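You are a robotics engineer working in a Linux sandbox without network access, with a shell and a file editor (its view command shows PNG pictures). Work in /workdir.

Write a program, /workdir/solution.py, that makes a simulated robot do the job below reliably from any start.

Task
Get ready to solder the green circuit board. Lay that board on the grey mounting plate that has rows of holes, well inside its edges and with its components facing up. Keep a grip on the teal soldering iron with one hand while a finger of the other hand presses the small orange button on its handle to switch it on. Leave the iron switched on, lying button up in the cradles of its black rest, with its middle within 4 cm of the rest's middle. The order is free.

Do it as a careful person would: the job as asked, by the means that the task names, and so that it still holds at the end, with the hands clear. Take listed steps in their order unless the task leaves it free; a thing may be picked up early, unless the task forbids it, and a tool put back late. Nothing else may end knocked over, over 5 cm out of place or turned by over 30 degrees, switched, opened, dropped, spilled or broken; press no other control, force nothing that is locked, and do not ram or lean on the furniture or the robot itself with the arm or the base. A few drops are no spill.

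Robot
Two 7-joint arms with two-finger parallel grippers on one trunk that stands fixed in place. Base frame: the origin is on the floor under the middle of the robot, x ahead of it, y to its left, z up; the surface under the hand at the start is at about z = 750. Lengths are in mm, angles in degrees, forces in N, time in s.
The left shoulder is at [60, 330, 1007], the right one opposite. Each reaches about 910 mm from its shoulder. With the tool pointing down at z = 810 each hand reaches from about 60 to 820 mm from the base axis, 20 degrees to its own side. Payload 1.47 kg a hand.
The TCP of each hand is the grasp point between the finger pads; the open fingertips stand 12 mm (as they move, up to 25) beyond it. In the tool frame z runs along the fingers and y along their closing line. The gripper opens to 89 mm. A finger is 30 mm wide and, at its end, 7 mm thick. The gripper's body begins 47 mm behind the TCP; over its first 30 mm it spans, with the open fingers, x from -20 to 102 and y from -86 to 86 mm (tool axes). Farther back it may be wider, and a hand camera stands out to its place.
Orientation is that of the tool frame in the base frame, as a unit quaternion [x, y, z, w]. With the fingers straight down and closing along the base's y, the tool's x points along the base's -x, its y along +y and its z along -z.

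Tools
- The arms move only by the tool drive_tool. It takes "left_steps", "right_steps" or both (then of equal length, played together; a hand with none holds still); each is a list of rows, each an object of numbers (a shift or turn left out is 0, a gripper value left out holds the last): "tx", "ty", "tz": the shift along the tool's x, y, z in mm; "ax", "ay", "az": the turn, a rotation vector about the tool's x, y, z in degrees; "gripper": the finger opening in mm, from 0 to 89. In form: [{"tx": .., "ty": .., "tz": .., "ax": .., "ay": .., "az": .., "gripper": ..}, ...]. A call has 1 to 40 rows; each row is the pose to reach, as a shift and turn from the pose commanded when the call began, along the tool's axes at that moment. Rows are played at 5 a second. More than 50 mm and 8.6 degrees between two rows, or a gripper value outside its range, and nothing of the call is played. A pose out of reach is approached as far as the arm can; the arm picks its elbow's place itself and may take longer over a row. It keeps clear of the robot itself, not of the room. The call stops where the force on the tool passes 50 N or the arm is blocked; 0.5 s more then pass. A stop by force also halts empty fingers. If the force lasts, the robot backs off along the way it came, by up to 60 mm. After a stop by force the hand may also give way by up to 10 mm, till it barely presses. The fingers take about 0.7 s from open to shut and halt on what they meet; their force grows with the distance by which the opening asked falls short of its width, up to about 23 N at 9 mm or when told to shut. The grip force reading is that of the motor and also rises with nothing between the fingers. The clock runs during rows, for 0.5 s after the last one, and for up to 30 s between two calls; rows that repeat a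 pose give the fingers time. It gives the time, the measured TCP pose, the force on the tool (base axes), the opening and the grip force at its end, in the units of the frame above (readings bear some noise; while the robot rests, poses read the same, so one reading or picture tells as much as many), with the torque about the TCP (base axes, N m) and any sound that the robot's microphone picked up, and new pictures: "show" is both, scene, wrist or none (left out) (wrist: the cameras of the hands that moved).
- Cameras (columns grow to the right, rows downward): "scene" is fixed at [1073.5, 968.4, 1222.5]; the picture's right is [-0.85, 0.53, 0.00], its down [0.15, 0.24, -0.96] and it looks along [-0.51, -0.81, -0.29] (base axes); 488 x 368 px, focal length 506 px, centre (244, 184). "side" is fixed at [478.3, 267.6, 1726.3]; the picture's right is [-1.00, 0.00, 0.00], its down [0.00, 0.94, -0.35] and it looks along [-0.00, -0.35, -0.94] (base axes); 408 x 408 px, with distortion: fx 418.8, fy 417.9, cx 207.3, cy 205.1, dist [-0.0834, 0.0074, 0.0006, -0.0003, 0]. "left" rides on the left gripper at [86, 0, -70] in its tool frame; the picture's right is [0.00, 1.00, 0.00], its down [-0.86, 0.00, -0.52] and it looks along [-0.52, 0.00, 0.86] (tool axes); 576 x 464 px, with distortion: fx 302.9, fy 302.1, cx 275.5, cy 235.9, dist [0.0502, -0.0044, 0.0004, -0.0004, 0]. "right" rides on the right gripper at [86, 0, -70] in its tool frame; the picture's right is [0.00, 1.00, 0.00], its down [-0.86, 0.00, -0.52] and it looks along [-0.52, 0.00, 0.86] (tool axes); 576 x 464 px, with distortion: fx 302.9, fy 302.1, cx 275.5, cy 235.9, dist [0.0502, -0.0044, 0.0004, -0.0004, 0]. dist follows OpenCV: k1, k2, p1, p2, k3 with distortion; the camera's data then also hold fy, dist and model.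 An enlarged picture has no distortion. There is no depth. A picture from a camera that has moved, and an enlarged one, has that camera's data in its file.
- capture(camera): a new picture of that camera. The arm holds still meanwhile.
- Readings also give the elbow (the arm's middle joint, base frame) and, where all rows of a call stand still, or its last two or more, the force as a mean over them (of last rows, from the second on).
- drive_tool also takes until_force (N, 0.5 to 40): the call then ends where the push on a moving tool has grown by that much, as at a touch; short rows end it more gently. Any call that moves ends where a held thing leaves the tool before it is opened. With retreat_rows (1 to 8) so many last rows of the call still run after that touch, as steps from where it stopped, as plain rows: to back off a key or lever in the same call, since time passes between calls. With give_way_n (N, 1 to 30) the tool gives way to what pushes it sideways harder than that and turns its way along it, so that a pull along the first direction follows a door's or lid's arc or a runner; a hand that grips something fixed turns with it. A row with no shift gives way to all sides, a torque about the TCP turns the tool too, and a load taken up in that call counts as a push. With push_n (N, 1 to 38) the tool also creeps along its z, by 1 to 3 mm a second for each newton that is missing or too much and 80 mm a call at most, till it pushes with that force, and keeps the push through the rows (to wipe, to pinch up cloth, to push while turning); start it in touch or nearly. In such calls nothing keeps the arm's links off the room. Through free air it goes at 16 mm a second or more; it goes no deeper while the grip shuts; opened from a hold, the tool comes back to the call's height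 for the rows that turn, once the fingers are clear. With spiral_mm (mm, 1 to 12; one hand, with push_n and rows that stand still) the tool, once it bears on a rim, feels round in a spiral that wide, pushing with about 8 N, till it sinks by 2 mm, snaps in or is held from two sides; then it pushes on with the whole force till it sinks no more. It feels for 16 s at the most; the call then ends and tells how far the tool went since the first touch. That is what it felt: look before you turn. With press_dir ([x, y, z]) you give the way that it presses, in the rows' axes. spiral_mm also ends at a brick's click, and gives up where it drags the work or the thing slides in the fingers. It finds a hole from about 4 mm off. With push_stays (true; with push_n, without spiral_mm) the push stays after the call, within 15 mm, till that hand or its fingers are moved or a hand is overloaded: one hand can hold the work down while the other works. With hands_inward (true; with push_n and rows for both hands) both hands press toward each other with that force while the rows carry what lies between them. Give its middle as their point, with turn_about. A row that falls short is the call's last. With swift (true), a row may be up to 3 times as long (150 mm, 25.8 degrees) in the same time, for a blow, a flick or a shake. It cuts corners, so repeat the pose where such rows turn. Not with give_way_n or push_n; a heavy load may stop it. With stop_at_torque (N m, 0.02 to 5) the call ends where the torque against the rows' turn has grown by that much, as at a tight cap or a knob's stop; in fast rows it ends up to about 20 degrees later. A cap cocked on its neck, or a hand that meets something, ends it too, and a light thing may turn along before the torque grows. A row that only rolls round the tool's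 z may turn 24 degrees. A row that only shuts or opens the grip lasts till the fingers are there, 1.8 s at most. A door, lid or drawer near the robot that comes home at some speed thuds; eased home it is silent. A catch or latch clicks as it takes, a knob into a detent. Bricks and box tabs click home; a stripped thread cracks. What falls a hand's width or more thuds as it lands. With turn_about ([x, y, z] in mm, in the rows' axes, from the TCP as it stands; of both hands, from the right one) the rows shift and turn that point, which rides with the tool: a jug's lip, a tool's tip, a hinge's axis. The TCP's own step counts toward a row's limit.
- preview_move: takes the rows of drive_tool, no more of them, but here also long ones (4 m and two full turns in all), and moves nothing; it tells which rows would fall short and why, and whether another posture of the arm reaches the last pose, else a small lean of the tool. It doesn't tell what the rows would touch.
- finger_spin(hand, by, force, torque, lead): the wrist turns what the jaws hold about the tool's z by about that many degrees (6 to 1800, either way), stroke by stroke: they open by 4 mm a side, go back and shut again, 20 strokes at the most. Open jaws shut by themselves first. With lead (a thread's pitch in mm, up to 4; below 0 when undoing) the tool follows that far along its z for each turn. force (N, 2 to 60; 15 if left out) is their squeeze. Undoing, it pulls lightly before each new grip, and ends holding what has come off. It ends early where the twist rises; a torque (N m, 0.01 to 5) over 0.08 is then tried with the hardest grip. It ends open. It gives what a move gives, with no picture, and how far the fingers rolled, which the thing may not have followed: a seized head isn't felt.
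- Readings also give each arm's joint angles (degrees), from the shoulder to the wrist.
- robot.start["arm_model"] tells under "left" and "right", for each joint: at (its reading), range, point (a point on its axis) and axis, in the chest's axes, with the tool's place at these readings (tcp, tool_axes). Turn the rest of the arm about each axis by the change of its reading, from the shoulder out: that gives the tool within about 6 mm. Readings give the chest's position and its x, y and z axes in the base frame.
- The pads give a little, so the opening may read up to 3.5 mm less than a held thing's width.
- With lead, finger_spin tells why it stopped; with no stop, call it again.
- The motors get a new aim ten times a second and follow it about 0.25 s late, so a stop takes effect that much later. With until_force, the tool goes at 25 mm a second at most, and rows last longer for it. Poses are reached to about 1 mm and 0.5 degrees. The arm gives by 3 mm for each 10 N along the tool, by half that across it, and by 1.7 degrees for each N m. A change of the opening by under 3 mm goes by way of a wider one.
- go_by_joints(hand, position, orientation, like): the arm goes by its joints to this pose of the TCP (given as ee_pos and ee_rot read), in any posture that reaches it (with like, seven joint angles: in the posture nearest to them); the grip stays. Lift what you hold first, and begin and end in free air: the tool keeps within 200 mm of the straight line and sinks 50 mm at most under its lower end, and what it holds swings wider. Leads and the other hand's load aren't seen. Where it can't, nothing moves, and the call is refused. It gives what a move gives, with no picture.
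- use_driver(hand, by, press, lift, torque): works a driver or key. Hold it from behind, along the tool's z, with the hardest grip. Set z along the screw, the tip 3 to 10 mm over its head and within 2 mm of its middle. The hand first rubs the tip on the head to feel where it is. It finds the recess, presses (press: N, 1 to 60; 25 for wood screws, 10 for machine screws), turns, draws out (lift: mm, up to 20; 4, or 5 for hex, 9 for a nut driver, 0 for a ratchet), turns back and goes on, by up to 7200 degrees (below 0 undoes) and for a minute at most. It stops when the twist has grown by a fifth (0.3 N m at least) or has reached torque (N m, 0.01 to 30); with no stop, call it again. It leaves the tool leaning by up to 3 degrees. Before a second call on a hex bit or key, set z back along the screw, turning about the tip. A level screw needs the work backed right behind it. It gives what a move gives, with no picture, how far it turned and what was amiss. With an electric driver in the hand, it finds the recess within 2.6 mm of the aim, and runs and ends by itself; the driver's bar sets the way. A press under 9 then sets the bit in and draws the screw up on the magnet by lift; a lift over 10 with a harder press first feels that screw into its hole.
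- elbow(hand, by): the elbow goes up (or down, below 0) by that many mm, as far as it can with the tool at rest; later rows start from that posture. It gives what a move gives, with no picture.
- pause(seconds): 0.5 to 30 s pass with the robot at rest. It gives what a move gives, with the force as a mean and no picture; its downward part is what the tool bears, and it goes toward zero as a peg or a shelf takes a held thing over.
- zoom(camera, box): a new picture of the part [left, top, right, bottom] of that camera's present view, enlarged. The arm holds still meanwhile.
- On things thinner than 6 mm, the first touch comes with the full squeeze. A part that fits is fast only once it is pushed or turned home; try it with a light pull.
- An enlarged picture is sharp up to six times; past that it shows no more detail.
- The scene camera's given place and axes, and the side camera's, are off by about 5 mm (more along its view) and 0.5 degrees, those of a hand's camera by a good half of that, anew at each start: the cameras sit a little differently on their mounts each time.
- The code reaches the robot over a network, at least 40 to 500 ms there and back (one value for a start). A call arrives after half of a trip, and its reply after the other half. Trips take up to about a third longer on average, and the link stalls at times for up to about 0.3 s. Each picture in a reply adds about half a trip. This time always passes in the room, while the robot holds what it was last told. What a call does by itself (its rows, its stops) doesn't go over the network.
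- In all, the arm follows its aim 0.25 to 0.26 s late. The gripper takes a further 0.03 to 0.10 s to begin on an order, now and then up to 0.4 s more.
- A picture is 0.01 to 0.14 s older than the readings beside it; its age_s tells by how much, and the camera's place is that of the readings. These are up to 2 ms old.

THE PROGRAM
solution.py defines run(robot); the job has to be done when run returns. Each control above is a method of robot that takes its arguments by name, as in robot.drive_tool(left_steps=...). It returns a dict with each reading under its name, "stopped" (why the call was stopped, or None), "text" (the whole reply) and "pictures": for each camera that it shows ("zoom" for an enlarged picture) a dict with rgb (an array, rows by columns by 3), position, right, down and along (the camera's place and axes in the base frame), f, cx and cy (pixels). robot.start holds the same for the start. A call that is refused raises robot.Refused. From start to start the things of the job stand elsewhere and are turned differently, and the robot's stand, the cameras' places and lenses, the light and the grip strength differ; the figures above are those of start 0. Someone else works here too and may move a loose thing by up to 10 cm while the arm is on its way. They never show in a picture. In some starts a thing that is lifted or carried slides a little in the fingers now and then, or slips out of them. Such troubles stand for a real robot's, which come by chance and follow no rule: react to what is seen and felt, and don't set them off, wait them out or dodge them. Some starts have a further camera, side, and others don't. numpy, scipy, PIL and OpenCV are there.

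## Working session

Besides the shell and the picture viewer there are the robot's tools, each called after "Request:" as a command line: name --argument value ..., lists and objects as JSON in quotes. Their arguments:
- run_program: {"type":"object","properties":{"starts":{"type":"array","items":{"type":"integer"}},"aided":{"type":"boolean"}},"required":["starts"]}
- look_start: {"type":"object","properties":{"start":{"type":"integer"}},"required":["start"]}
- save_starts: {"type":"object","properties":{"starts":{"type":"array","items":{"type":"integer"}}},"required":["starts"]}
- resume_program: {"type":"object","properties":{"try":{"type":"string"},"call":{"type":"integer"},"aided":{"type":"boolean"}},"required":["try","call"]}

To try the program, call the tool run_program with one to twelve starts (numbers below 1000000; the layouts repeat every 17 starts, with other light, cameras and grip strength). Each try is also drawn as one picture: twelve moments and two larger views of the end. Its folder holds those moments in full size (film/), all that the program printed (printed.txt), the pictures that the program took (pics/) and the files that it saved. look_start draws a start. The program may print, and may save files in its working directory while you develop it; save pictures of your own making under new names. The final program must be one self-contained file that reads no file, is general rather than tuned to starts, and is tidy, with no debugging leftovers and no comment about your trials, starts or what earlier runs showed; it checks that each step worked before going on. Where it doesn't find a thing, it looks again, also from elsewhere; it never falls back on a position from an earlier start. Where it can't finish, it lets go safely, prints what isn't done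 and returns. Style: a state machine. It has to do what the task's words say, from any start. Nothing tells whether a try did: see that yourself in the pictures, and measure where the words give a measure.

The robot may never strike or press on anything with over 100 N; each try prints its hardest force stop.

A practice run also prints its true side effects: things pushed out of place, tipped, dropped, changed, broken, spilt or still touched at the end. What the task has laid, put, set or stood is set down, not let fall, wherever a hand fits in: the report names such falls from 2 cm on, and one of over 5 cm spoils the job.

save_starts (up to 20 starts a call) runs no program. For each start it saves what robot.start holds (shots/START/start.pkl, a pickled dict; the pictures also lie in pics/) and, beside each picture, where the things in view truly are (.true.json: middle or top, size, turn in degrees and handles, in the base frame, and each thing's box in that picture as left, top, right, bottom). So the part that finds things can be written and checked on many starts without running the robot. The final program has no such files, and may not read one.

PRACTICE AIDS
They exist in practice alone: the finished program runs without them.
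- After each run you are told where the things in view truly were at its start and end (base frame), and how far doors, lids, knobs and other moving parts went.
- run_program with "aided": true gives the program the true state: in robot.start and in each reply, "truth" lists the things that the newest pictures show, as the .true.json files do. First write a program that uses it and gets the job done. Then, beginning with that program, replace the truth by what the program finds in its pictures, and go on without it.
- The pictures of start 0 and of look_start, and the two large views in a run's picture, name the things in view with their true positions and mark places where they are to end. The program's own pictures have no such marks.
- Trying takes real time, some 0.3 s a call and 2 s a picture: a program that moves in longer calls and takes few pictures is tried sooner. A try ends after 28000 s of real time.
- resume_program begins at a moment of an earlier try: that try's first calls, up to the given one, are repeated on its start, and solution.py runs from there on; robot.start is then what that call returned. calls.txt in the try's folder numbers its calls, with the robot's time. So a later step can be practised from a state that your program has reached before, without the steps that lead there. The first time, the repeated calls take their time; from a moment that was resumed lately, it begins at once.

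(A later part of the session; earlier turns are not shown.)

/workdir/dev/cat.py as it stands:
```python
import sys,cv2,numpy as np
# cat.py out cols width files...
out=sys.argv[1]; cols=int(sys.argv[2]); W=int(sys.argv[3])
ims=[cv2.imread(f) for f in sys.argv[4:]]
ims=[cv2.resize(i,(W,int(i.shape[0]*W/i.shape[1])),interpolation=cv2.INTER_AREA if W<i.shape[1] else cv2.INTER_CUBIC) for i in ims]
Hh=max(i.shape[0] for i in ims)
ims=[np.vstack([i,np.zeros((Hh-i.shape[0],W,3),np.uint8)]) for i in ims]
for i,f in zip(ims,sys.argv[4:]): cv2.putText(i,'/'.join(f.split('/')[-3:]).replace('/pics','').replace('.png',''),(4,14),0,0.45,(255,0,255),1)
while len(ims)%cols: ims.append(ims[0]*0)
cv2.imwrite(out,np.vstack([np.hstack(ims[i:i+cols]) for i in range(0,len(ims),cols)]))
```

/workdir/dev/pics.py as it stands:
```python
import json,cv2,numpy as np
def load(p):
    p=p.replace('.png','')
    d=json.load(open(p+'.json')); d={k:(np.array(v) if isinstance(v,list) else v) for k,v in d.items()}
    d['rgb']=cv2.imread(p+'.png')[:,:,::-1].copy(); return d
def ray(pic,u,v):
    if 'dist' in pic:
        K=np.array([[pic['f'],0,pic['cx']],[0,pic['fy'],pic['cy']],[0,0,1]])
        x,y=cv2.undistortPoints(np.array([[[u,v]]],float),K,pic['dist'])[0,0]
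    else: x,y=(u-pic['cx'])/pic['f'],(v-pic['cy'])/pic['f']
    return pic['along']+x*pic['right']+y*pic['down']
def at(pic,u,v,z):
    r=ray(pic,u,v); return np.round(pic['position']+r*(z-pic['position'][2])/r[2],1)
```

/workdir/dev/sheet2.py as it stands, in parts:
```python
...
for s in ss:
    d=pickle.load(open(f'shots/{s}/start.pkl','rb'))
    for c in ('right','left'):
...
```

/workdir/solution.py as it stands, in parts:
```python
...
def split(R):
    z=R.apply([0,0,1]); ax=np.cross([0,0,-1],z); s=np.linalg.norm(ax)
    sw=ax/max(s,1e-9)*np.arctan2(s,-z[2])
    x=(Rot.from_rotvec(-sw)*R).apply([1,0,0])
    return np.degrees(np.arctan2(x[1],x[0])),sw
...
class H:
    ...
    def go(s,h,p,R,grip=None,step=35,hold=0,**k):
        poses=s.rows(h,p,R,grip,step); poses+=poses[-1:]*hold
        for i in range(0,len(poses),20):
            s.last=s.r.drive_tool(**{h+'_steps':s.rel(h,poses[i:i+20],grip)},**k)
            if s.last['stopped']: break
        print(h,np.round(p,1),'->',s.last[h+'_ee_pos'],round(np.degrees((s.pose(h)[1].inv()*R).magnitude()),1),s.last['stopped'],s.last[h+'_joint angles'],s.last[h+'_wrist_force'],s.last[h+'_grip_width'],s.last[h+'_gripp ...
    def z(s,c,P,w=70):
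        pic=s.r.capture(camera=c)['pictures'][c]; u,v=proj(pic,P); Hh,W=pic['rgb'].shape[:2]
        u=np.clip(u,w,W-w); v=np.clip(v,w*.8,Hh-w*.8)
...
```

Request:
resume_program --try "runs/005_start0" --call 105

```text
start 0: the program ran to its end; ended at 200 s after 14 calls; force stops 0; side effects: none; picture: runs/008_start0/film.png
truly, at the start (base frame, mm): circuit board middle [438.0, 175.0, 760.0], turned -90.0 degrees; mounting plate top [726.0, 53.0, 766.0], turned -90.0 degrees; soldering iron middle [418.0, -267.0, 759.0], turned 158.0 degrees; soldering iron button middle [440.0, -212.0, 769.0], slid to -0.0 (shut 0.0, open 2.0); iron rest top [608.0, -210.0, 770.0], turned -90.0 degrees; iron rest middle [620.0, -210.0, 767.0], turned -90.0 degrees; nut middle [475.0, -465.0, 754.0], turned -90.0 degrees; washer middle [520.0, -470.0, 751.0], turned -90.0 degrees; bolt middle [400.0, -470.0, 759.0], turned -10.0 degrees; upper door latch middle [829.0, -315.0, 934.0], turned to 0.0 degrees (shut 0.0, open 90.0); nut middle [485.0, -495.0, 754.0], turned -70.0 degrees; washer middle [540.0, -500.0, 751.0], turned -90.0 degrees; bolt middle [390.0, -505.0, 759.0], turned 7.0 degrees; mounting plate middle [726.0, 53.0, 758.0], turned -90.0 degrees; supply lead middle [670.0, -482.0, 753.0]; supply lead middle [711.0, -467.0, 753.0]
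truly, at the end (base frame, mm): circuit board middle [438.0, 175.0, 760.0], turned -90.0 degrees; mounting plate top [726.0, 53.0, 766.0], turned -90.0 degrees; soldering iron middle [627.0, -211.0, 779.0], turned -90.0 degrees; soldering iron button middle [568.0, -211.0, 789.0], slid to -0.0 (shut 0.0, open 2.0); iron rest top [608.0, -210.0, 770.0], turned -90.0 degrees; iron rest middle [620.0, -210.0, 767.0], turned -90.0 degrees; barrel plug middle [793.0, -153.0, 755.0], turned -100.0 degrees; upper door latch middle [829.0, -315.0, 934.0], turned to 0.0 degrees (shut 0.0, open 90.0); lower door latch middle [829.0, -315.0, 781.0], turned to -0.0 degrees (shut 0.0, open 90.0); right arrow key middle [872.0, -106.0, 780.0], slid to -0.0 (shut 0.0, open 4.0); down arrow key middle [872.0, -87.0, 780.0], slid to -0.0 (shut 0.0, open 4.0); supply lead middle [711.0, -467.0, 753.0]; supply lead middle [670.0, -482.0, 753.0]; left arrow key middle [872.0, -68.0, 780.0], slid to -0.0 (shut 0.0, open 4.0); washer middle [520.0, -470.0, 751.0], turned -90.0 degrees; mounting plate middle [726.0, 53.0, 758.0], turned -90.0 degrees
truly, parts that move: soldering iron button slides from 0 (shut) to 2 (open) mm: -0 at the start, -0 to -0 on the way, -0 at the end; upper door latch turns from 0 (shut) to 90 (open) degrees: 0 at the start, 0 to 0 on the way, 0 at the end; down arrow key slides from 0 (shut) to 4 (open) mm: -0 at the start, -0 to -0 on the way, -0 at the end; left arrow key slides from 0 (shut) to 4 (open) mm: -0 at the start, -0 to -0 on the way, -0 at the end; right arrow key slides from 0 (shut) to 4 (open) mm: -0 at the start, -0 to -0 on the way, -0 at the end; right ctrl key slides from 0 (shut) to 4 (open) mm: -0 at the start, -0 to -0 on the way, -0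 at the end; menu key slides from 0 (shut) to 4 (open) mm: -0 at the start, -0 to -0 on the way, -0 at the end; lower door latch turns from 0 (shut) to 90 (open) degrees: -0 at the start, -0 to -0 on the way, -0 at the end
wait 162.5 []
right [ 622.4 -210.9  799.5] -> [622.4, -210.9, 799.6] 0.0 None [19.0, 37.5, -9.5, 91.7, 8.7, 59.6, 6.0] [-0.1, -0.2, 0.2] 45.1 0.0
open 164.5 []
right [ 622.4 -210.9  809.5] -> [622.5, -211.7, 808.4] 0.0 None [18.9, 36.7, -9.6, 91.3, 8.5, 60.7, 6.1] [-0.5, -0.7, -1.1] 45.1 0.0
up 165.7 []
right [ 622.4 -210.9  859.5] -> [623.3, -211.3, 862.7] 0.0 None [19.0, 32.6, -9.9, 88.5, 7.5, 67.5, 6.9] [-0.2, 0.3, -0.1] 45.1 0.0
up 167.1 []
wait 172.9 []
wait 198.6 []
right [ 622.4 -210.9  869.5] -> [623.0, -211.2, 868.7] 0.0 None [19.0, 32.2, -9.9, 88.2, 7.4, 68.2, 7.0] [0.6, 0.2, 0.8] 45.1 0.1
up 199.8 []
```

```bash
cd /workdir; R=$(ls -d runs/* | tail -1); echo $R; grep -v '^right' $R/printed.txt | tr '\n' ';' ; python3 dev/cat.py dev/v.png 4 440 $(ls $R/pics/*right.png | tail -n 8)
```

```text
runs/008_start0
wait 162.5 [];open 164.5 [];up 165.7 [];up 167.1 [];wait 172.9 [];wait 198.6 [];up 199.8 [];
```

View /workdir/dev/v.png

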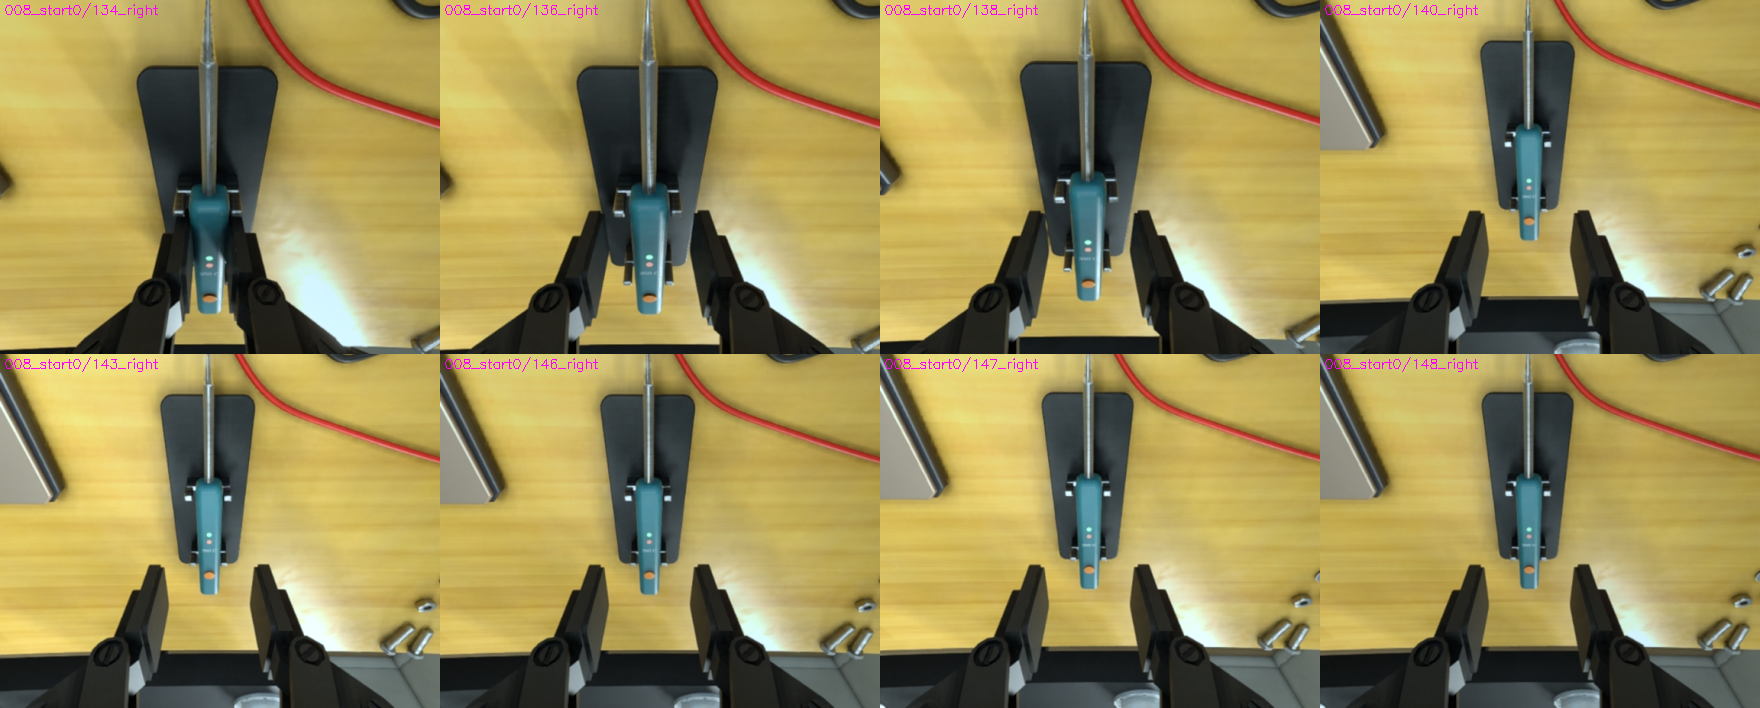

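```bash
cd /workdir; ls runs/005_start0/film runs/008_start0/film; python3 - <<'E'
import cv2,numpy as np
a=[cv2.imread(f'runs/005_start0/pics/{n}_right.png')[y:y+120,215:335] for n,y in (('098',290),('102',290),('131',230),('133',80))]
cv2.imwrite('dev/v2.png',cv2.resize(np.hstack(a),None,fx=3,fy=3,interpolation=cv2.INTER_CUBIC))
E
```

```text
runs/005_start0/film:
00_0s.png
01_13s.png
02_31s.png
03_43s.png
04_61s.png
05_73s.png
06_91s.png
07_99s.png
08_117s.png
09_131s.png
10_157s.png
11_167s.png

runs/008_start0/film:
00_111s.png
01_120s.png
02_126s.png
03_126s.png
04_134s.png
05_142s.png
06_151s.png
07_161s.png
08_173s.png
09_173s.png
10_199s.png
11_200s.png
```

View /workdir/runs/005_start0/film.png

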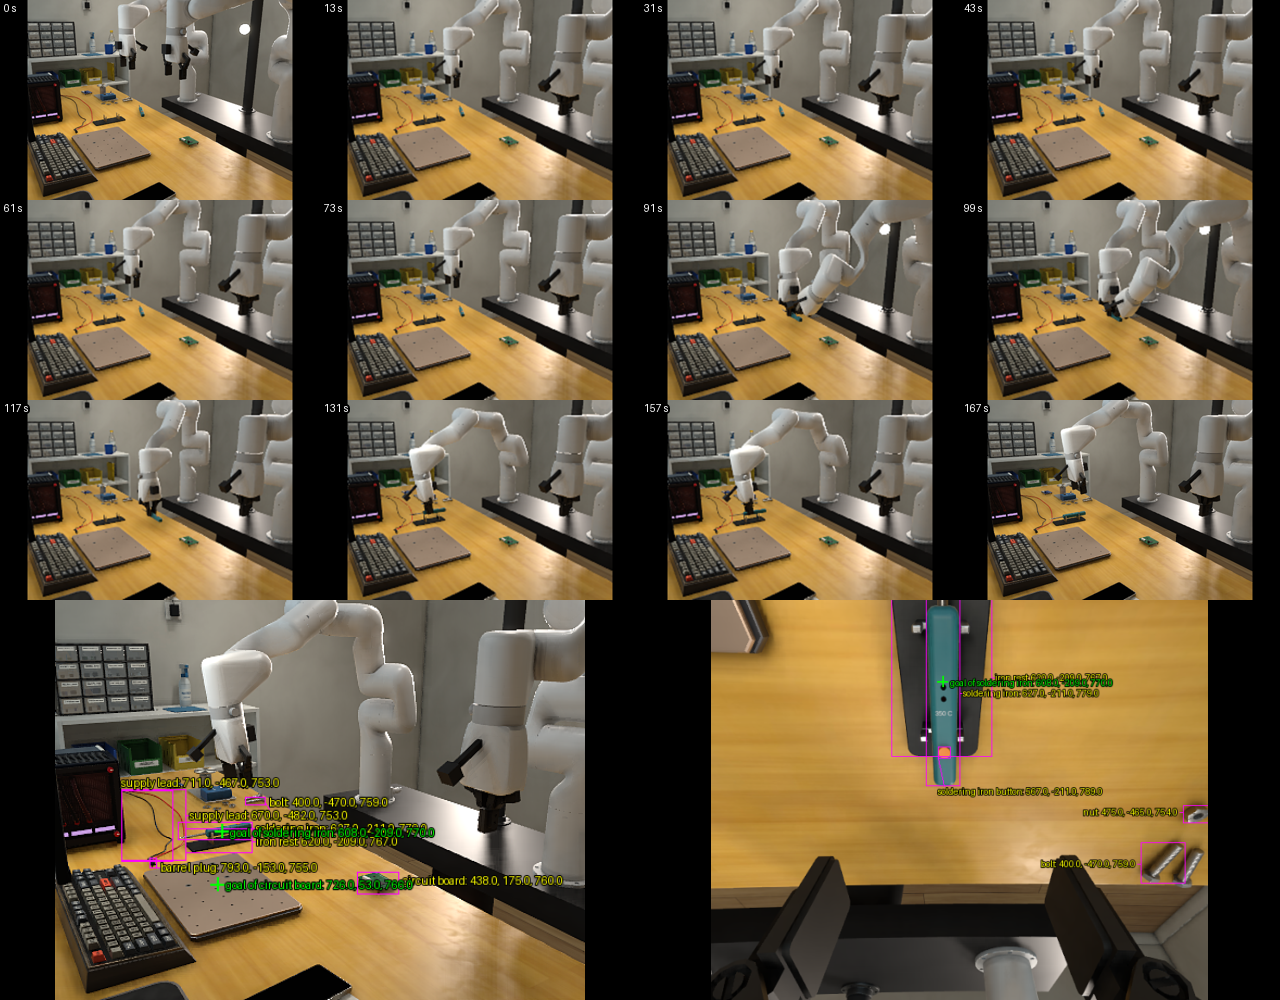

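View /workdir/dev/v2.png

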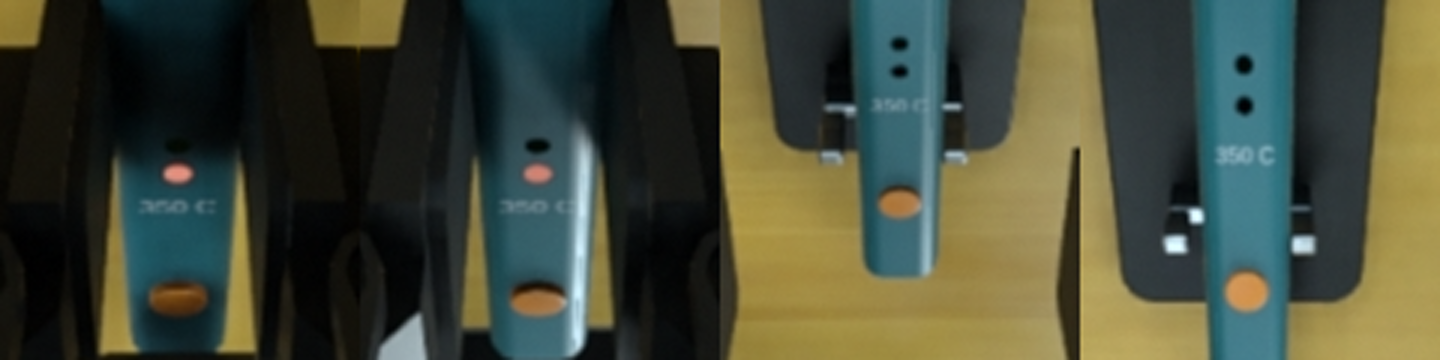

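```bash
cd /workdir; python3 - <<'E'
s=open('runs/005_start0/solution.py').read()
s=s.replace("        print(h,np.round(p,1)","        [print('   !!',s.last['time'],l) for l in s.last['text'].split('\\n') if 'heard' in l]\n        if 0: print(h,np.round(p,1)").replace("; return s.last\n    def z","\n        return s.last\n    def z")
s=s.replace("for dy in (-3,-2.5,-2,-1.5,-1,1,1.5,2,2.5,3,0):","for dy in (-3,-2.5,-2,-1.5,-1,1,1.5,2,2.5,3,0)*2:")
s=s.replace("        print(r['right_wrist_torque'])\n","        im=robot.capture(camera='right')['pictures']['right']['rgb'][335:358,266:284]; print(dy,r['time'],r['right_ee_pos'],'lamp',im[...,0].max(),int((im[...,0]>170).sum()))\n")
s=s.replace("        print(r['right_wrist_torque'],r['right_ee_pos']","        if 0: print(r['right_wrist_torque'],r['right_ee_pos']").replace("print(d,out)","pass")
open('solution.py','w').write(s)
E
python3 -m py_compile solution.py
```

```text
(no output)
```

Request:
run_program --starts '[0]' --aided true

```text
start 0: the program ran to its end; ended at 260 s after 154 calls; force stops 1, the hardest at 50 N; side effects: none; picture: runs/009_start0/film.png
truly, at the start (base frame, mm): circuit board middle [438.0, 175.0, 760.0], turned -90.0 degrees; mounting plate top [726.0, 53.0, 766.0], turned -90.0 degrees; soldering iron middle [418.0, -267.0, 759.0], turned 158.0 degrees; soldering iron button middle [440.0, -212.0, 769.0], slid to -0.0 (shut 0.0, open 2.0); iron rest top [608.0, -210.0, 770.0], turned -90.0 degrees; iron rest middle [620.0, -210.0, 767.0], turned -90.0 degrees; nut middle [475.0, -465.0, 754.0], turned -90.0 degrees; washer middle [520.0, -470.0, 751.0], turned -90.0 degrees; bolt middle [400.0, -470.0, 759.0], turned -10.0 degrees; upper door latch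 middle [829.0, -315.0, 934.0], turned to 0.0 degrees (shut 0.0, open 90.0); nut middle [485.0, -495.0, 754.0], turned -70.0 degrees; washer middle [540.0, -500.0, 751.0], turned -90.0 degrees; bolt middle [390.0, -505.0, 759.0], turned 7.0 degrees; mounting plate middle [726.0, 53.0, 758.0], turned -90.0 degrees; supply lead middle [670.0, -482.0, 753.0]; supply lead middle [711.0, -467.0, 753.0]
truly, at the end (base frame, mm): circuit board middle [438.0, 175.0, 760.0], turned -90.0 degrees; mounting plate top [726.0, 53.0, 766.0], turned -90.0 degrees; soldering iron middle [415.0, -318.0, 759.0], turned 156.0 degrees; soldering iron button middle [439.0, -264.0, 769.0], slid to -0.0 (shut 0.0, open 2.0); iron rest top [608.0, -210.0, 770.0], turned -90.0 degrees; iron rest middle [620.0, -210.0, 767.0], turned -90.0 degrees; barrel plug middle [793.0, -153.0, 755.0], turned -100.0 degrees; upper door latch middle [829.0, -315.0, 934.0], turned to 0.0 degrees (shut 0.0, open 90.0); washer middle [520.0, -470.0, 751.0], turned -90.0 degrees; nut middle [475.0, -465.0, 754.0], turned -90.0 degrees; lower door latch middle [829.0, -315.0, 781.0], turned to -0.0 degrees (shut 0.0, open 90.0); washer middle [540.0, -500.0, 751.0], turned -90.0 degrees; supply lead middle [670.0, -482.0, 753.0]; nut middle [485.0, -495.0, 754.0], turned -70.0 degrees; supply lead middle [711.0, -467.0, 753.0]; bolt middle [400.0, -470.0, 759.0], turned -10.0 degrees
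truly, parts that move: soldering iron button slides from 0 (shut) to 2 (open) mm: -0 at the start, -0 to 0.5 on the way, -0 at the end; upper door latch turns from 0 (shut) to 90 (open) degrees: 0 at the start, 0 to 0 on the way, 0 at the end; test disc turns from 0 (shut) to 360 (open) degrees: -0 at the start, -0 to -0 on the way, -0 at the end; computer power button slides from 0 (shut) to 2 (open) mm: -0 at the start, -0 to -0 on the way, -0 at the end; left arrow key slides from 0 (shut) to 4 (open) mm: -0 at the start, -0 to -0 on the way, -0 at the end; down arrow key slides from 0 (shut) to 4 (open) mm: -0 at the start, -0 to -0 on the way, -0 at the end; right arrow key slides from 0 (shut) to 4 (open) mm: -0 at the start, -0 to -0 on the way, -0 at the end; right ctrl key slides from 0 (shut) to 4 (open) mm: -0 at the start, -0 to -0 on the way, -0 at the end
button in tool [-46.11251861   8.62564253  30.85882792]
-3 129.2 [620.3, -212.9, 796.3] lamp 26 0
-2.5 135.2 [621.9, -213.7, 795.2] lamp 32 0
-2 141.3 [620.3, -210.6, 795.3] lamp 28 0
-1.5 147.3 [620.4, -211.8, 796.1] lamp 28 0
-1 153.3 [620.7, -211.6, 795.9] lamp 27 0
1 159.2 [620.2, -209.7, 796.6] lamp 29 0
1.5 165.1 [619.3, -208.2, 796.4] lamp 27 0
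2 171.1 [620.5, -208.6, 795.6] lamp 23 0
2.5 177.1 [620.8, -208.1, 795.5] lamp 25 0
3 182.9 [621.8, -207.9, 796.4] lamp 26 0
0 188.9 [620.6, -209.2, 794.9] lamp 25 0
-3 195.3 [619.9, -210.8, 795.4] lamp 24 0
-2.5 201.3 [620.1, -212.2, 796.1] lamp 22 0
-2 207.1 [619.5, -211.1, 794.9] lamp 23 0
-1.5 213.1 [621.5, -211.2, 795.9] lamp 27 0
-1 219.1 [622.3, -210.7, 795.3] lamp 26 0
1 225.3 [619.0, -208.4, 795.0] lamp 23 0
1.5 231.3 [619.6, -207.5, 795.9] lamp 26 0
2 237.3 [621.3, -208.3, 796.4] lamp 25 0
2.5 243.5 [619.6, -207.5, 795.2] lamp 28 0
3 249.5 [621.4, -206.7, 794.7] lamp 26 0
0 255.5 [620.7, -209.1, 795.8] lamp 26 0
```

```bash
cd /workdir; python3 - <<'E'
import cv2,numpy as np
a=[cv2.imread(f'runs/{n}_start0/film.png')[600:1000,700:1220] for n in ('006','007','008')]
cv2.imwrite('dev/v2.png',np.hstack(a))
E
```

```text
(no output)
```

View /workdir/dev/v2.png

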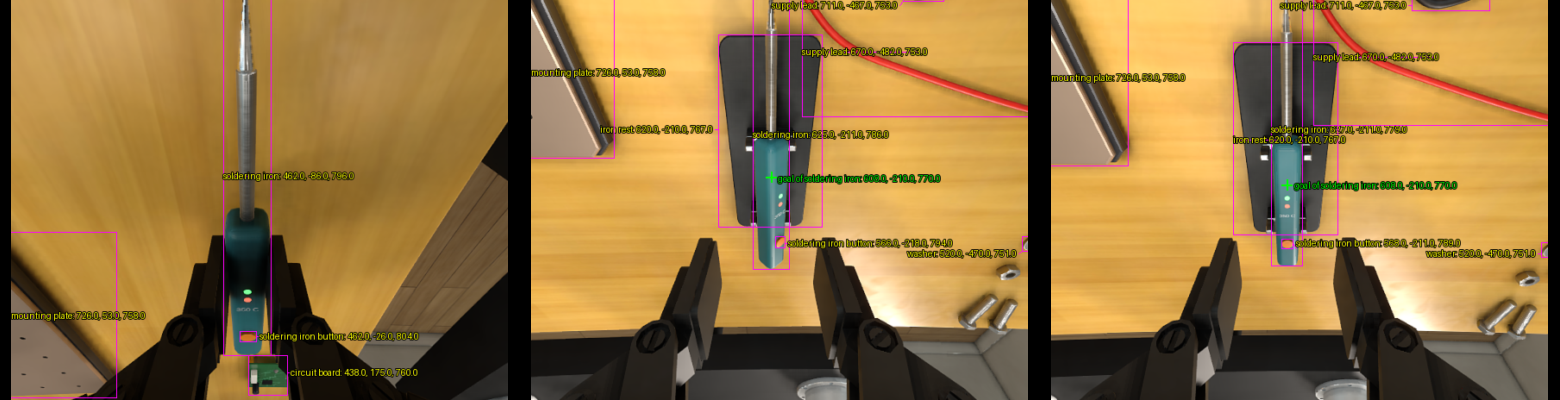

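```bash
cd /workdir; cat > dev/f1.py <<'E'
from pics import *
import pickle
from scipy.spatial.transform import Rotation as Rot
C=np.array([86,0,-70.]); 
offs=[]
for s in range(17):
    d=pickle.load(open(f'shots/{s}/start.pkl','rb'))
    for h in ('left','right'):
        p=d['pictures'][h]; R=Rot.from_quat(d[h+'_ee_rot'])
        offs.append(np.r_[R.inv().apply(p['position']-d[h+'_ee_pos']),R.inv().apply(p['right']),R.inv().apply(p['along'])])
offs=np.array(offs); print(offs.mean(0).round(4),offs.std(0).round(4))
ims=[]
for f in ['shots/0/pics/000_left','runs/003_start0/pics/017_right','runs/003_start0/pics/022_right','runs/003_start0/pics/030_right']:
    im=cv2.imread(f+'.png'); x0={0:80,1:80,2:130,3:215}[len(ims)]
    c=(255*(im[260:380,x0:x0+120]/255.)**0.6).astype(np.uint8)
    c=cv2.resize(c,None,fx=4,fy=4,interpolation=cv2.INTER_CUBIC)
    for i in range(0,120,10):
        cv2.putText(c,str(x0+i),(i*4,10),0,0.3,(255,255,255)); cv2.putText(c,str(260+i),(0,i*4+4),0,0.3,(255,255,255))
    ims.append(c)
cv2.imwrite('dev/v.png',np.hstack(ims))
E
python3 dev/f1.py
```

```text
[ 8.60960e+01  3.35000e-02 -6.92657e+01  1.00000e-04  1.00000e+00
 -2.00000e-04 -5.17000e-01  3.00000e-04  8.56000e-01] [0.4922 0.4834 0.3874 0.001  0.     0.0009 0.0009 0.0008 0.0005]
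```

View /workdir/dev/v.png

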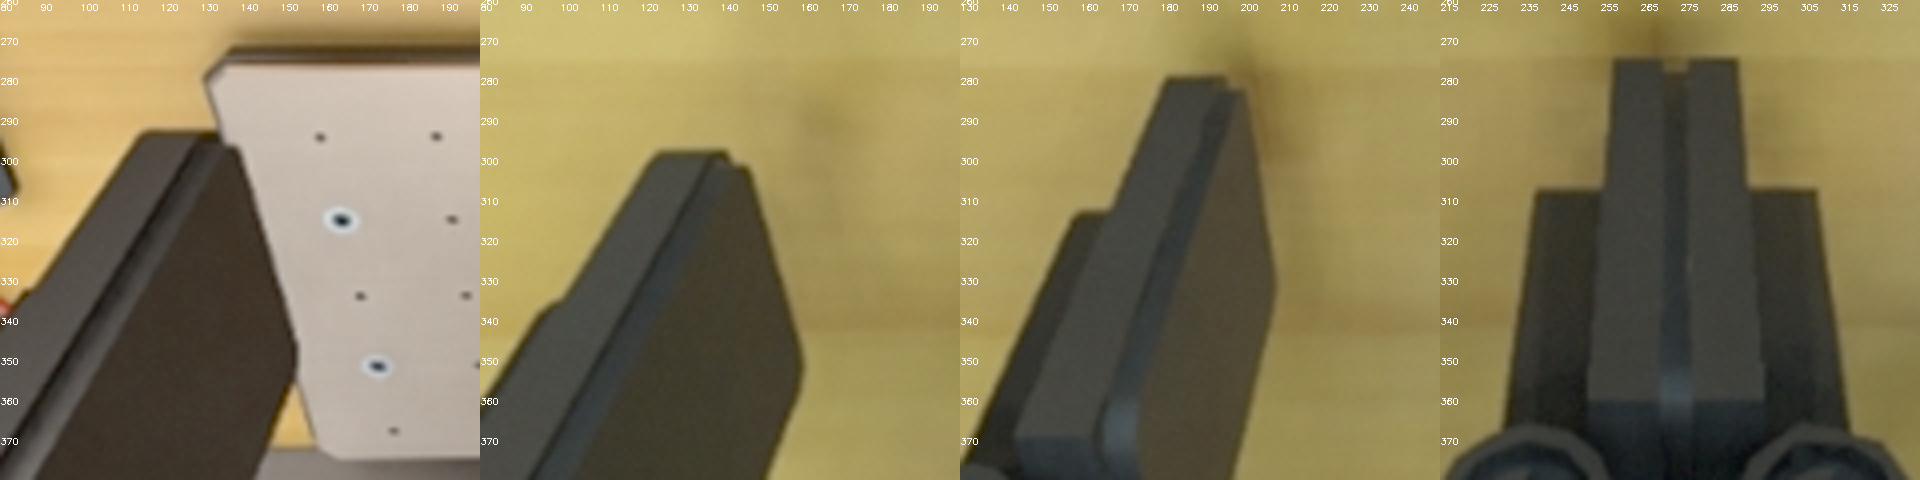

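```bash
cd /workdir; cat > dev/f2.py <<'E'
from pics import *
import re,glob
for n,p in (('134',(622.4,-210.9,799.5)),('136',(622.4,-210.9,799.6)),('138',(622.5,-211.7,808.4)),('140',(623.3,-211.3,862.7)),('148',(623.0,-211.2,868.7))):
    q=load(f'runs/008_start0/pics/{n}_right'); 
    z=0.517*-q['down']+0.856*q['along']; x=-0.856*q['down']-0.517*q['along']
    d=q['position']-p; print(n,q['position'],np.round([d@x,d@q['right'],d@z],2))
L=[l for l in open('runs/009_start0/printed.txt') if 'lamp' in l]
F=sorted(glob.glob('runs/009_start0/pics/*_right.png'))[-24:-2]
for l,f in zip(L,F):
    p=np.array(eval(re.search(r'\[.*\]',l).group())); q=load(f)
    z=0.517*-q['down']+0.856*q['along']; x=-0.856*q['down']-0.517*q['along']
    d=q['position']-p; print(f[-13:],np.round([d@x,d@q['right'],d@z],2),q['right'])
E
python3 dev/f2.py
```

```text
134 [ 718.4 -210.9  856.2] [ 86.81  -0.25 -69.97]
136 [ 718.4 -211.   856.2] [ 86.83  -0.15 -69.87]
138 [ 718.6 -211.6  865.9] [ 86.83  -0.34 -70.72]
140 [ 719.1 -211.3  919.4] [ 86.64  -0.25 -69.9 ]
148 [ 718.6 -211.4  925.3] [ 8.643e+01 -3.000e-02 -6.980e+01]
108_right.png [ 86.56  -0.18 -69.78] [-4.0e-04 -1.0e+00 -2.4e-03]
112_right.png [ 86.54  -0.2  -69.76] [-6.0e-04 -1.0e+00  4.6e-03]
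116_right.png [ 86.91  -0.59 -70.22] [-4.0e-04 -1.0e+00 -2.6e-03]
120_right.png [ 86.97  -0.53 -70.11] [ 3.0e-04 -1.0e+00 -2.8e-03]
123_right.png [ 87.13  -0.41 -69.85] [-6.0e-04 -1.0e+00  4.3e-03]
127_right.png [ 86.85  -0.24 -70.24] [-7.e-04 -1.e+00 -3.e-03]
130_right.png [ 8.675e+01 -3.000e-02 -6.990e+01] [-9.0e-04 -1.0e+00  4.5e-03]
134_right.png [ 8.674e+01 -7.000e-02 -6.999e+01] [-0.0011 -1.     -0.0029]
137_right.png [ 87.    -0.28 -70.08] [-0.0022 -1.     -0.003 ]
141_right.png [ 86.96  -0.36 -69.86] [-0.0027 -1.      0.0035]
144_right.png [ 87.26  -0.33 -70.22] [ 0.003  -1.      0.0014]
148_right.png [ 86.35  -0.16 -69.63] [ 2.6e-03 -1.0e+00 -2.0e-04]
151_right.png [ 86.92  -0.27 -69.89] [ 0.0032 -1.      0.0021]
155_right.png [ 8.68e+01 -4.00e-02 -7.00e+01] [ 3.4e-03 -1.0e+00  6.0e-04]
158_right.png [ 86.31  -0.49 -69.92] [-5.e-03 -1.e+00 -2.e-04]
162_right.png [ 86.7   -0.41 -69.86] [ 1.5e-03 -1.0e+00  9.0e-04]
165_right.png [ 86.77  -0.1  -69.98] [ 0.0015 -1.      0.001 ]
169_right.png [ 86.72  -0.22 -69.85] [ 1.6e-03 -1.0e+00  5.0e-04]
172_right.png [ 86.53  -0.17 -69.99] [ 1.2e-03 -1.0e+00  2.0e-04]
175_right.png [ 8.680e+01 -7.000e-02 -6.965e+01] [-7.4e-03 -1.0e+00  6.0e-04]
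179_right.png [ 86.71  -0.28 -69.81] [ 7.0e-04 -1.0e+00  2.7e-03]
182_right.png [ 86.54  -0.14 -69.86] [ 5.e-04 -1.e+00  2.e-03]
```

```bash
cd /workdir; mkdir -p src; cat > src/a_vision.py <<'E'
"""Lay the circuit board on its plate, switch the soldering iron on and lay it in its rest.

Lengths are in mm, angles in degrees, forces in N; places are in the robot's base frame.
"""
from dataclasses import dataclass
from itertools import product

import cv2
import numpy as np
from scipy.optimize import least_squares
from scipy.spatial.transform import Rotation

# ---------------------------------------------------------------------------- geometry

UP = np.array([0.0, 0.0, 1.0])
BENCH_Z = 750.0


def wrap(angle):
    return (angle + 180.0) % 360.0 - 180.0


def heading(yaw):
    return np.array([np.cos(np.radians(yaw)), np.sin(np.radians(yaw)), 0.0])


def bearing(vector):
    return np.degrees(np.arctan2(vector[1], vector[0]))


def turn(axes, angles):
    return Rotation.from_euler(axes, angles, degrees=True)


class Pose:
    """A place and an orientation; `a * b` chains them."""

    def __init__(self, p, r=None):
        self.p = np.array(p, float)
        self.r = Rotation.identity() if r is None else r

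    def __mul__(self, other):
        return Pose(self.apply(other.p), self.r * other.r)

    def apply(self, points):
        return self.r.apply(points) + self.p

    def inverse(self):
        return Pose(-self.r.inv().apply(self.p), self.r.inv())

    def shifted(self, by):
        return Pose(self.p + by, self.r)

    def axis(self, index):
        return self.r.as_matrix()[:, index]

    @property
    def yaw(self):
        return bearing(self.axis(0))


def level(p, yaw):
    return Pose(p, turn("z", yaw))


def box(xs, ys, zs):
    return np.array(list(product(xs, ys, zs)), float)


def rounded_slab(length, width, thickness, radius):
    """Corner points of a slab with rounded corners whose top is centred on the origin."""
    x, y = length / 2 - radius, width / 2 - radius
    ring = [radius * heading(angle) for angle in range(0, 360, 30)]
    return np.array([c + r for c in box((-x, x), (-y, y), (-thickness, 0)) for r in ring])


def rounded_bar(length, side, radius):
    """Corner points of a square bar with rounded edges, centred on the origin."""
    x, y = length / 2 - radius, side / 2 - radius
    ball = box(*[(-1, -0.4, 0, 0.4, 1)] * 3)
    ball = ball[np.abs(ball).max(axis=1) == 1]
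    ball *= radius / np.linalg.norm(ball, axis=1, keepdims=True)
    return np.array([c + b for c in box((-x, x), (-y, y), (-y, y)) for b in ball if (c * b >= 0).all()])


# ---------------------------------------------------------------------------- the things

@dataclass(frozen=True, eq=False)
class Kind:
    name: str
    colour: str
    length: float
    width: float
    height: float       # of the origin above what the thing lies on
    corners: np.ndarray


BOARD = Kind("circuit board", "green", 70, 50, 9.0, box((-35, 35), (-25, 25), (-1.6, 0)))
PLATE = Kind("mounting plate", "grey", 303, 207, 16.0, rounded_slab(303, 207, 12, 12))
IRON = Kind("soldering iron", "teal", 115, 18, 9.0, rounded_bar(115, 18, 3.5))
REST = Kind("iron rest", "black", 150, 60, 4.0, rounded_slab(150, 60, 3, 7))

# The iron's origin is the middle of its handle; x runs to the tip, z through the button's face.
BUTTON = np.array([-25.0, 0.0, 10.5])
LAMP = np.array([12.5, 0.0, 9.0])
IRON_MIDDLE = np.array([34.5, 0.0, 0.0])
SHAFT = box((57, 127), (-3.5, 3.5), (-3.5, 3.5))

# The rest's origin is the middle of its base's top; x runs to the end that has no cradle.
CRADLES_X = (-44.0, 20.0)
CRADLE_FLOOR = 16.0
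POST_TOPS = box(CRADLES_X, (-13, 13), (30,))


# ---------------------------------------------------------------------------- pictures

WOOD = np.array([200.0, 150.0, 65.0])


def fingertip(opening):
    """How far the fingertips stand beyond the grasp point."""
    return np.interp(opening, (0, 20, 40, 55, 70, 89), (24.6, 25.2, 24.2, 22.0, 18.8, 12.5))


def finger_parts(opening):
    """Convex pieces, in tool axes, that cover both fingers and their links."""
    inner, tip = opening / 2, fingertip(opening)
    pieces = [box((-15.5, 15.5), (inner, inner + 7), (tip, tip - 45)),
              box((-9, 9), (inner + 6, inner + 14), (tip - 7, tip - 45)),
              np.vstack([box((-19, 19), (inner + 1, inner + 19), (tip - 40, tip - 55)),
                         box((-19, 19), (10, inner + 45), (-47, -60))])]
    return [piece * (1, side, 1) for piece in pieces for side in (-1, 1)]


def sample(image, pixels):
    """Values of an image at pixels given as an array of shape (..., 2)."""
    grid = np.asarray(pixels, np.float32)
    flat = grid.reshape(-1, grid.shape[-2] if grid.ndim > 1 else 1, 2)
    values = cv2.remap(image, flat, None, cv2.INTER_LINEAR)
    return values.reshape(grid.shape[:-1] + image.shape[2:])


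class View:
    """A hand camera's picture, with its colours scaled so that the bench has a standard tone."""

    def __init__(self, picture, tool, opening, mount_error):
        self.tool, self.opening = tool, opening
        self.position = picture["position"] + tool.r.apply(mount_error)
        self.axes = np.array([picture["right"], picture["down"], picture["along"]])
        self.matrix = np.array([[picture["f"], 0, picture["cx"]],
                                [0, picture.get("fy", picture["f"]), picture["cy"]], [0, 0, 1]])
        self.distortion = np.array(picture.get("dist", np.zeros(5)), float)

        raw = cv2.GaussianBlur(picture["rgb"].astype(np.float32), (0, 0), 0.7)
        red, green, blue = cv2.split(raw)
        wood = (green > 60) & (blue < 0.68 * green) & (red > 0.95 * green) & (red < 1.8 * green)
        tone = np.median(raw[wood], axis=0) if wood.mean() > 0.02 else WOOD
        self.rgb = raw * (WOOD / np.maximum(tone, 10)).astype(np.float32)
        red, green, blue = cv2.split(self.rgb)
        self.brightness = green / np.float32(WOOD[1])
        self.redness = np.log((red + 8) / (green + 8))
        self.blueness = np.log((blue + 8) / (green + 8))
        self.not_wood = (blue + green - 2 * red) / (red + green + blue + 120)

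        self.clear = np.zeros(raw.shape[:2], np.float32)
        self.clear[2:-2, 2:-2] = 1
        for part in finger_parts(opening):
            self.hide(tool.apply(part))

    def project(self, points):
        local = (np.asarray(points, float) - self.position) @ self.axes.T
        xy = np.clip(local[..., :2] / np.maximum(local[..., 2:], 1.0), -2, 2)
        x, y = xy[..., 0], xy[..., 1]
        k1, k2, p1, p2, k3 = self.distortion
        r2 = np.minimum(x * x + y * y, 3.0)
        radial = 1 + r2 * (k1 + r2 * (k2 + r2 * k3))
        bent = np.stack([x * radial + 2 * p1 * x * y + p2 * (r2 + 2 * x * x),
                         y * radial + 2 * p2 * x * y + p1 * (r2 + 2 * y * y)], axis=-1)
        return bent * np.diag(self.matrix)[:2] + self.matrix[:2, 2]

    def meet_plane(self, pixel, point, normal):
        """Where a pixel's line of sight meets a plane."""
        xy = cv2.undistortPoints(np.array([[pixel]], float), self.matrix, self.distortion)[0, 0]
        ray = np.append(xy, 1.0) @ self.axes
        return self.position + ray * ((point - self.position) @ normal) / (ray @ normal)

    def outline_mask(self, points, grow=0):
        """The pixels that a convex body covers, grown (or shrunk) by some pixels."""
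        mask = np.zeros(self.clear.shape, np.uint8)
        cv2.fillConvexPoly(mask, cv2.convexHull(np.rint(self.project(points)).astype(np.int32)), 1)
        change = cv2.dilate if grow >= 0 else cv2.erode
        return change(mask, np.ones((2 * abs(grow) + 1,) * 2, np.uint8)) > 0

    def hide(self, points):
        self.clear[self.outline_mask(points, 3)] = 0

    def colour(self, name):
        """The pixels that have one of the things' colours."""
        light, red, blue = self.brightness, self.redness, self.blueness
        if name == "green":
            return (red < -0.05) & (blue < -0.12) & (light > 0.12)
        if name == "teal":
            return (red < -0.15) & (blue > -0.2) & (blue < 0.38) & (light > 0.15)
        if name == "black":
            return (light < 0.7) & (blue > -0.4) & (red > -0.45)
        if name == "grey":
            return (light > 0.45) & (blue > -0.45) & (red > -0.1)
        if name == "orange":
            return (red > 0.15) & (blue < -0.3) & (light > 0.15)
        return (red > 0.1) & (blue < -0.5) & (light > 0.45)


def find_edges(view, image, pixels, normals, reach):
    """The sharpest fall of `image` along each normal: its distance in pixels and its depth."""
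    steps = np.arange(-reach - 1.5, reach + 1.6, 0.5)
    profiles = sample(image, pixels[:, None] + normals[:, None] * steps[None, :, None])
    falls = profiles[:, :-4] - profiles[:, 4:]
    steps = steps[2:-2]
    best = np.argmax((falls * (1 - 0.3 * np.abs(steps) / reach))[:, 1:-1], axis=1) + 1
    before, peak, after = (falls[np.arange(len(best)), best + k] for k in (-1, 0, 1))
    fraction = np.clip(0.5 * (after - before) / np.maximum(2 * peak - before - after, 1e-6), -0.5, 0.5)
    return steps[best] + 0.5 * fraction, peak


def finger_edges(opening):
    """Points on the outlines of the open fingertips, and a direction out of the finger at each."""
    inner, tip = opening / 2, fingertip(opening)
    lines = [((FX, inner + 2, tip), (FX, inner + 5.5, tip), (0, 0, 1), 5),
             ((FX, inner + FO, tip - 1.5), (FX, inner + FO, tip - 10), (0, 1, 0), 8),
             ((11, inner + FI, tip - 0.5), (-11, inner + FI, tip - 0.5), (0, -1, 0), 10),
             ((FR, inner + FI, tip - 4), (FR, inner + FI, tip - 16), (0, -1, 0), 5)]
    rows = [np.array([point, np.subtract(end, start), outward]) * (1, side, 1)
            for start, end, outward, count in lines for point in np.linspace(start, end, count) for side in (-1, 1)]
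    return np.array(rows).transpose(1, 0, 2)


FX, FO, FI, FR = 15.0, 6.5, 0.0, -14.5


def measure_mount(view):
    """How far the camera sits from where the view assumes it (tool axes), and a weight for that."""
    points, along, outward = (view.tool.r.apply(part) for part in finger_edges(view.opening))
    points = points + view.tool.p
    darkness = -np.sqrt(view.brightness + 0.02)

    def seen_at(error):
        return view.project(points - view.tool.r.apply(error))

    pixels = view.project(points)
    normals = (view.project(points + 0.05 * along) - pixels)[:, ::-1] * (1, -1)
    normals /= np.linalg.norm(normals, axis=1, keepdims=True)
    normals *= np.sign(np.sum(normals * (view.project(points + outward) - pixels), axis=1))[:, None]

    def contrast(error):
        at = seen_at(error)
        return np.clip(sample(darkness, at - 2 * normals) - sample(darkness, at + 2 * normals), -0.1, 0.3).sum()

    error = max(box(*[np.arange(-6, 6.1, 1.2)] * 3), key=contrast)
    for reach in (4, 2):
        pixels = seen_at(error)
        distance, depth = find_edges(view, darkness, pixels, normals, reach)
        edges, good = pixels + normals * distance[:, None], depth > 0.08
        if good.sum() < 20:
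            return np.zeros(3), 0.0
        fit = least_squares(lambda e: np.sum((seen_at(e) - edges) * normals, axis=1)[good],
                            error, loss="cauchy", f_scale=0.5)
        error = fit.x
    share = np.sum(np.abs(fit.fun) < 1.0) / len(points)
    view.dbg = (good, fit.fun)
    return error, max(0.0, share - 0.7)
E
cat > dev/f3.py <<'E'
import sys,pickle; sys.path.insert(0,'src')
import a_vision as V
from a_vision import *
res=[];E=[]
for s in range(17):
    d=pickle.load(open(f'shots/{s}/start.pkl','rb'))
    for h in ('left','right'):
        v=View(d['pictures'][h],Pose(d[h+'_ee_pos'],Rotation.from_quat(d[h+'_ee_rot'])),d[h+'_grip_width'],np.zeros(3))
        e,w=measure_mount(v); print(s,h,e.round(1),round(w,2),end=' | ')
        if w>0.1:
            r=np.full(56,np.nan); r[v.dbg[0]]=v.dbg[1]; res.append(r); E.append(e)
    print()
print(np.nanmedian(res,0).reshape(-1,2).T.round(1)); print(np.mean(E,0),np.std(E,0))
E
time python3 dev/f3.py
```

```text
0 left [-2.   1.4  2.9] 0.0 | 0 right [1.1 1.  1.3] 0.0 | 
1 left [-1.5  1.3 -0.3] 0.0 | 1 right [-2.7  0.9  3. ] 0.01 | 
2 left [-1.6  3.9 -0.4] 0.0 | 2 right [-0.3  0.4  3. ] 0.03 | 
3 left [ 5.2 -2.3 -5.4] 0.0 | 3 right [0.8 0.5 3.3] 0.0 | 
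4 left [ 0.7 -0.2  1.1] 0.0 | 4 right [-4.2  2.7  1.7] 0.0 | 
5 left [ 0.4  1.1 -2.5] 0.0 | 5 right [-4.5  0.2  3.4] 0.0 | 
6 left [-1.9  2.   1.3] 0.0 | 6 right [ 0.2  1.2 -3.2] 0.07 | 
7 left [-2.4 -2.7  5.9] 0.0 | 7 right [-5.5  1.8  5.7] 0.01 | 
8 left [ 3.4 -0.1 -1.3] 0.0 | 8 right [2.8 1.  2.2] 0.0 | 
9 left [-0.7 -0.8 -2. ] 0.03 | 9 right [1.4 0.9 4.1] 0.0 | 
10 left [-2.7  2.1  1.6] 0.0 | 10 right [-1.4  0.4 -2.6] 0.0 | 
11 left [-2.9  0.4  7.3] 0.0 | 11 right [-0.9  0.3  1.1] 0.0 | 
12 left [-2.9 -0.6 -0.4] 0.01 | 12 right [-2.4 -3.2  6.5] 0.01 | 
13 left [-1.9  0.5  0.3] 0.0 | 13 right [-3.6 -1.3  5.1] 0.0 | 
14 left [ 1.6 -0.4  1.2] 0.0 | 14 right [-1.6 -1.4  0.8] 0.0 | 
15 left [-0.8  1.6  0.1] 0.0 | 15 right [-6.3  2.9  7.3] 0.0 | 
16 left [ 0.4 -4.1  1. ] 0.0 | 16 right [-4.4  1.9  5.7] 0.0 | 
numpy/lib/_nanfunctions_impl.py:1214: RuntimeWarning: Mean of empty slice
  return np.nanmean(a, axis, out=out, keepdims=keepdims)
Traceback (most recent call last):
  File "/workdir/dev/f3.py", line 13, in <module>
    print(np.nanmedian(res,0).reshape(-1,2).T.round(1)); print(np.mean(E,0),np.std(E,0))
          ~~~~~~~~~~~~~~~~~~~~~~~~~~~^^^^^^
ValueError: cannot reshape array of size 1 into shape (2)

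real	0m6.635s
user	0m6.028s
sys	0m0.605s
```

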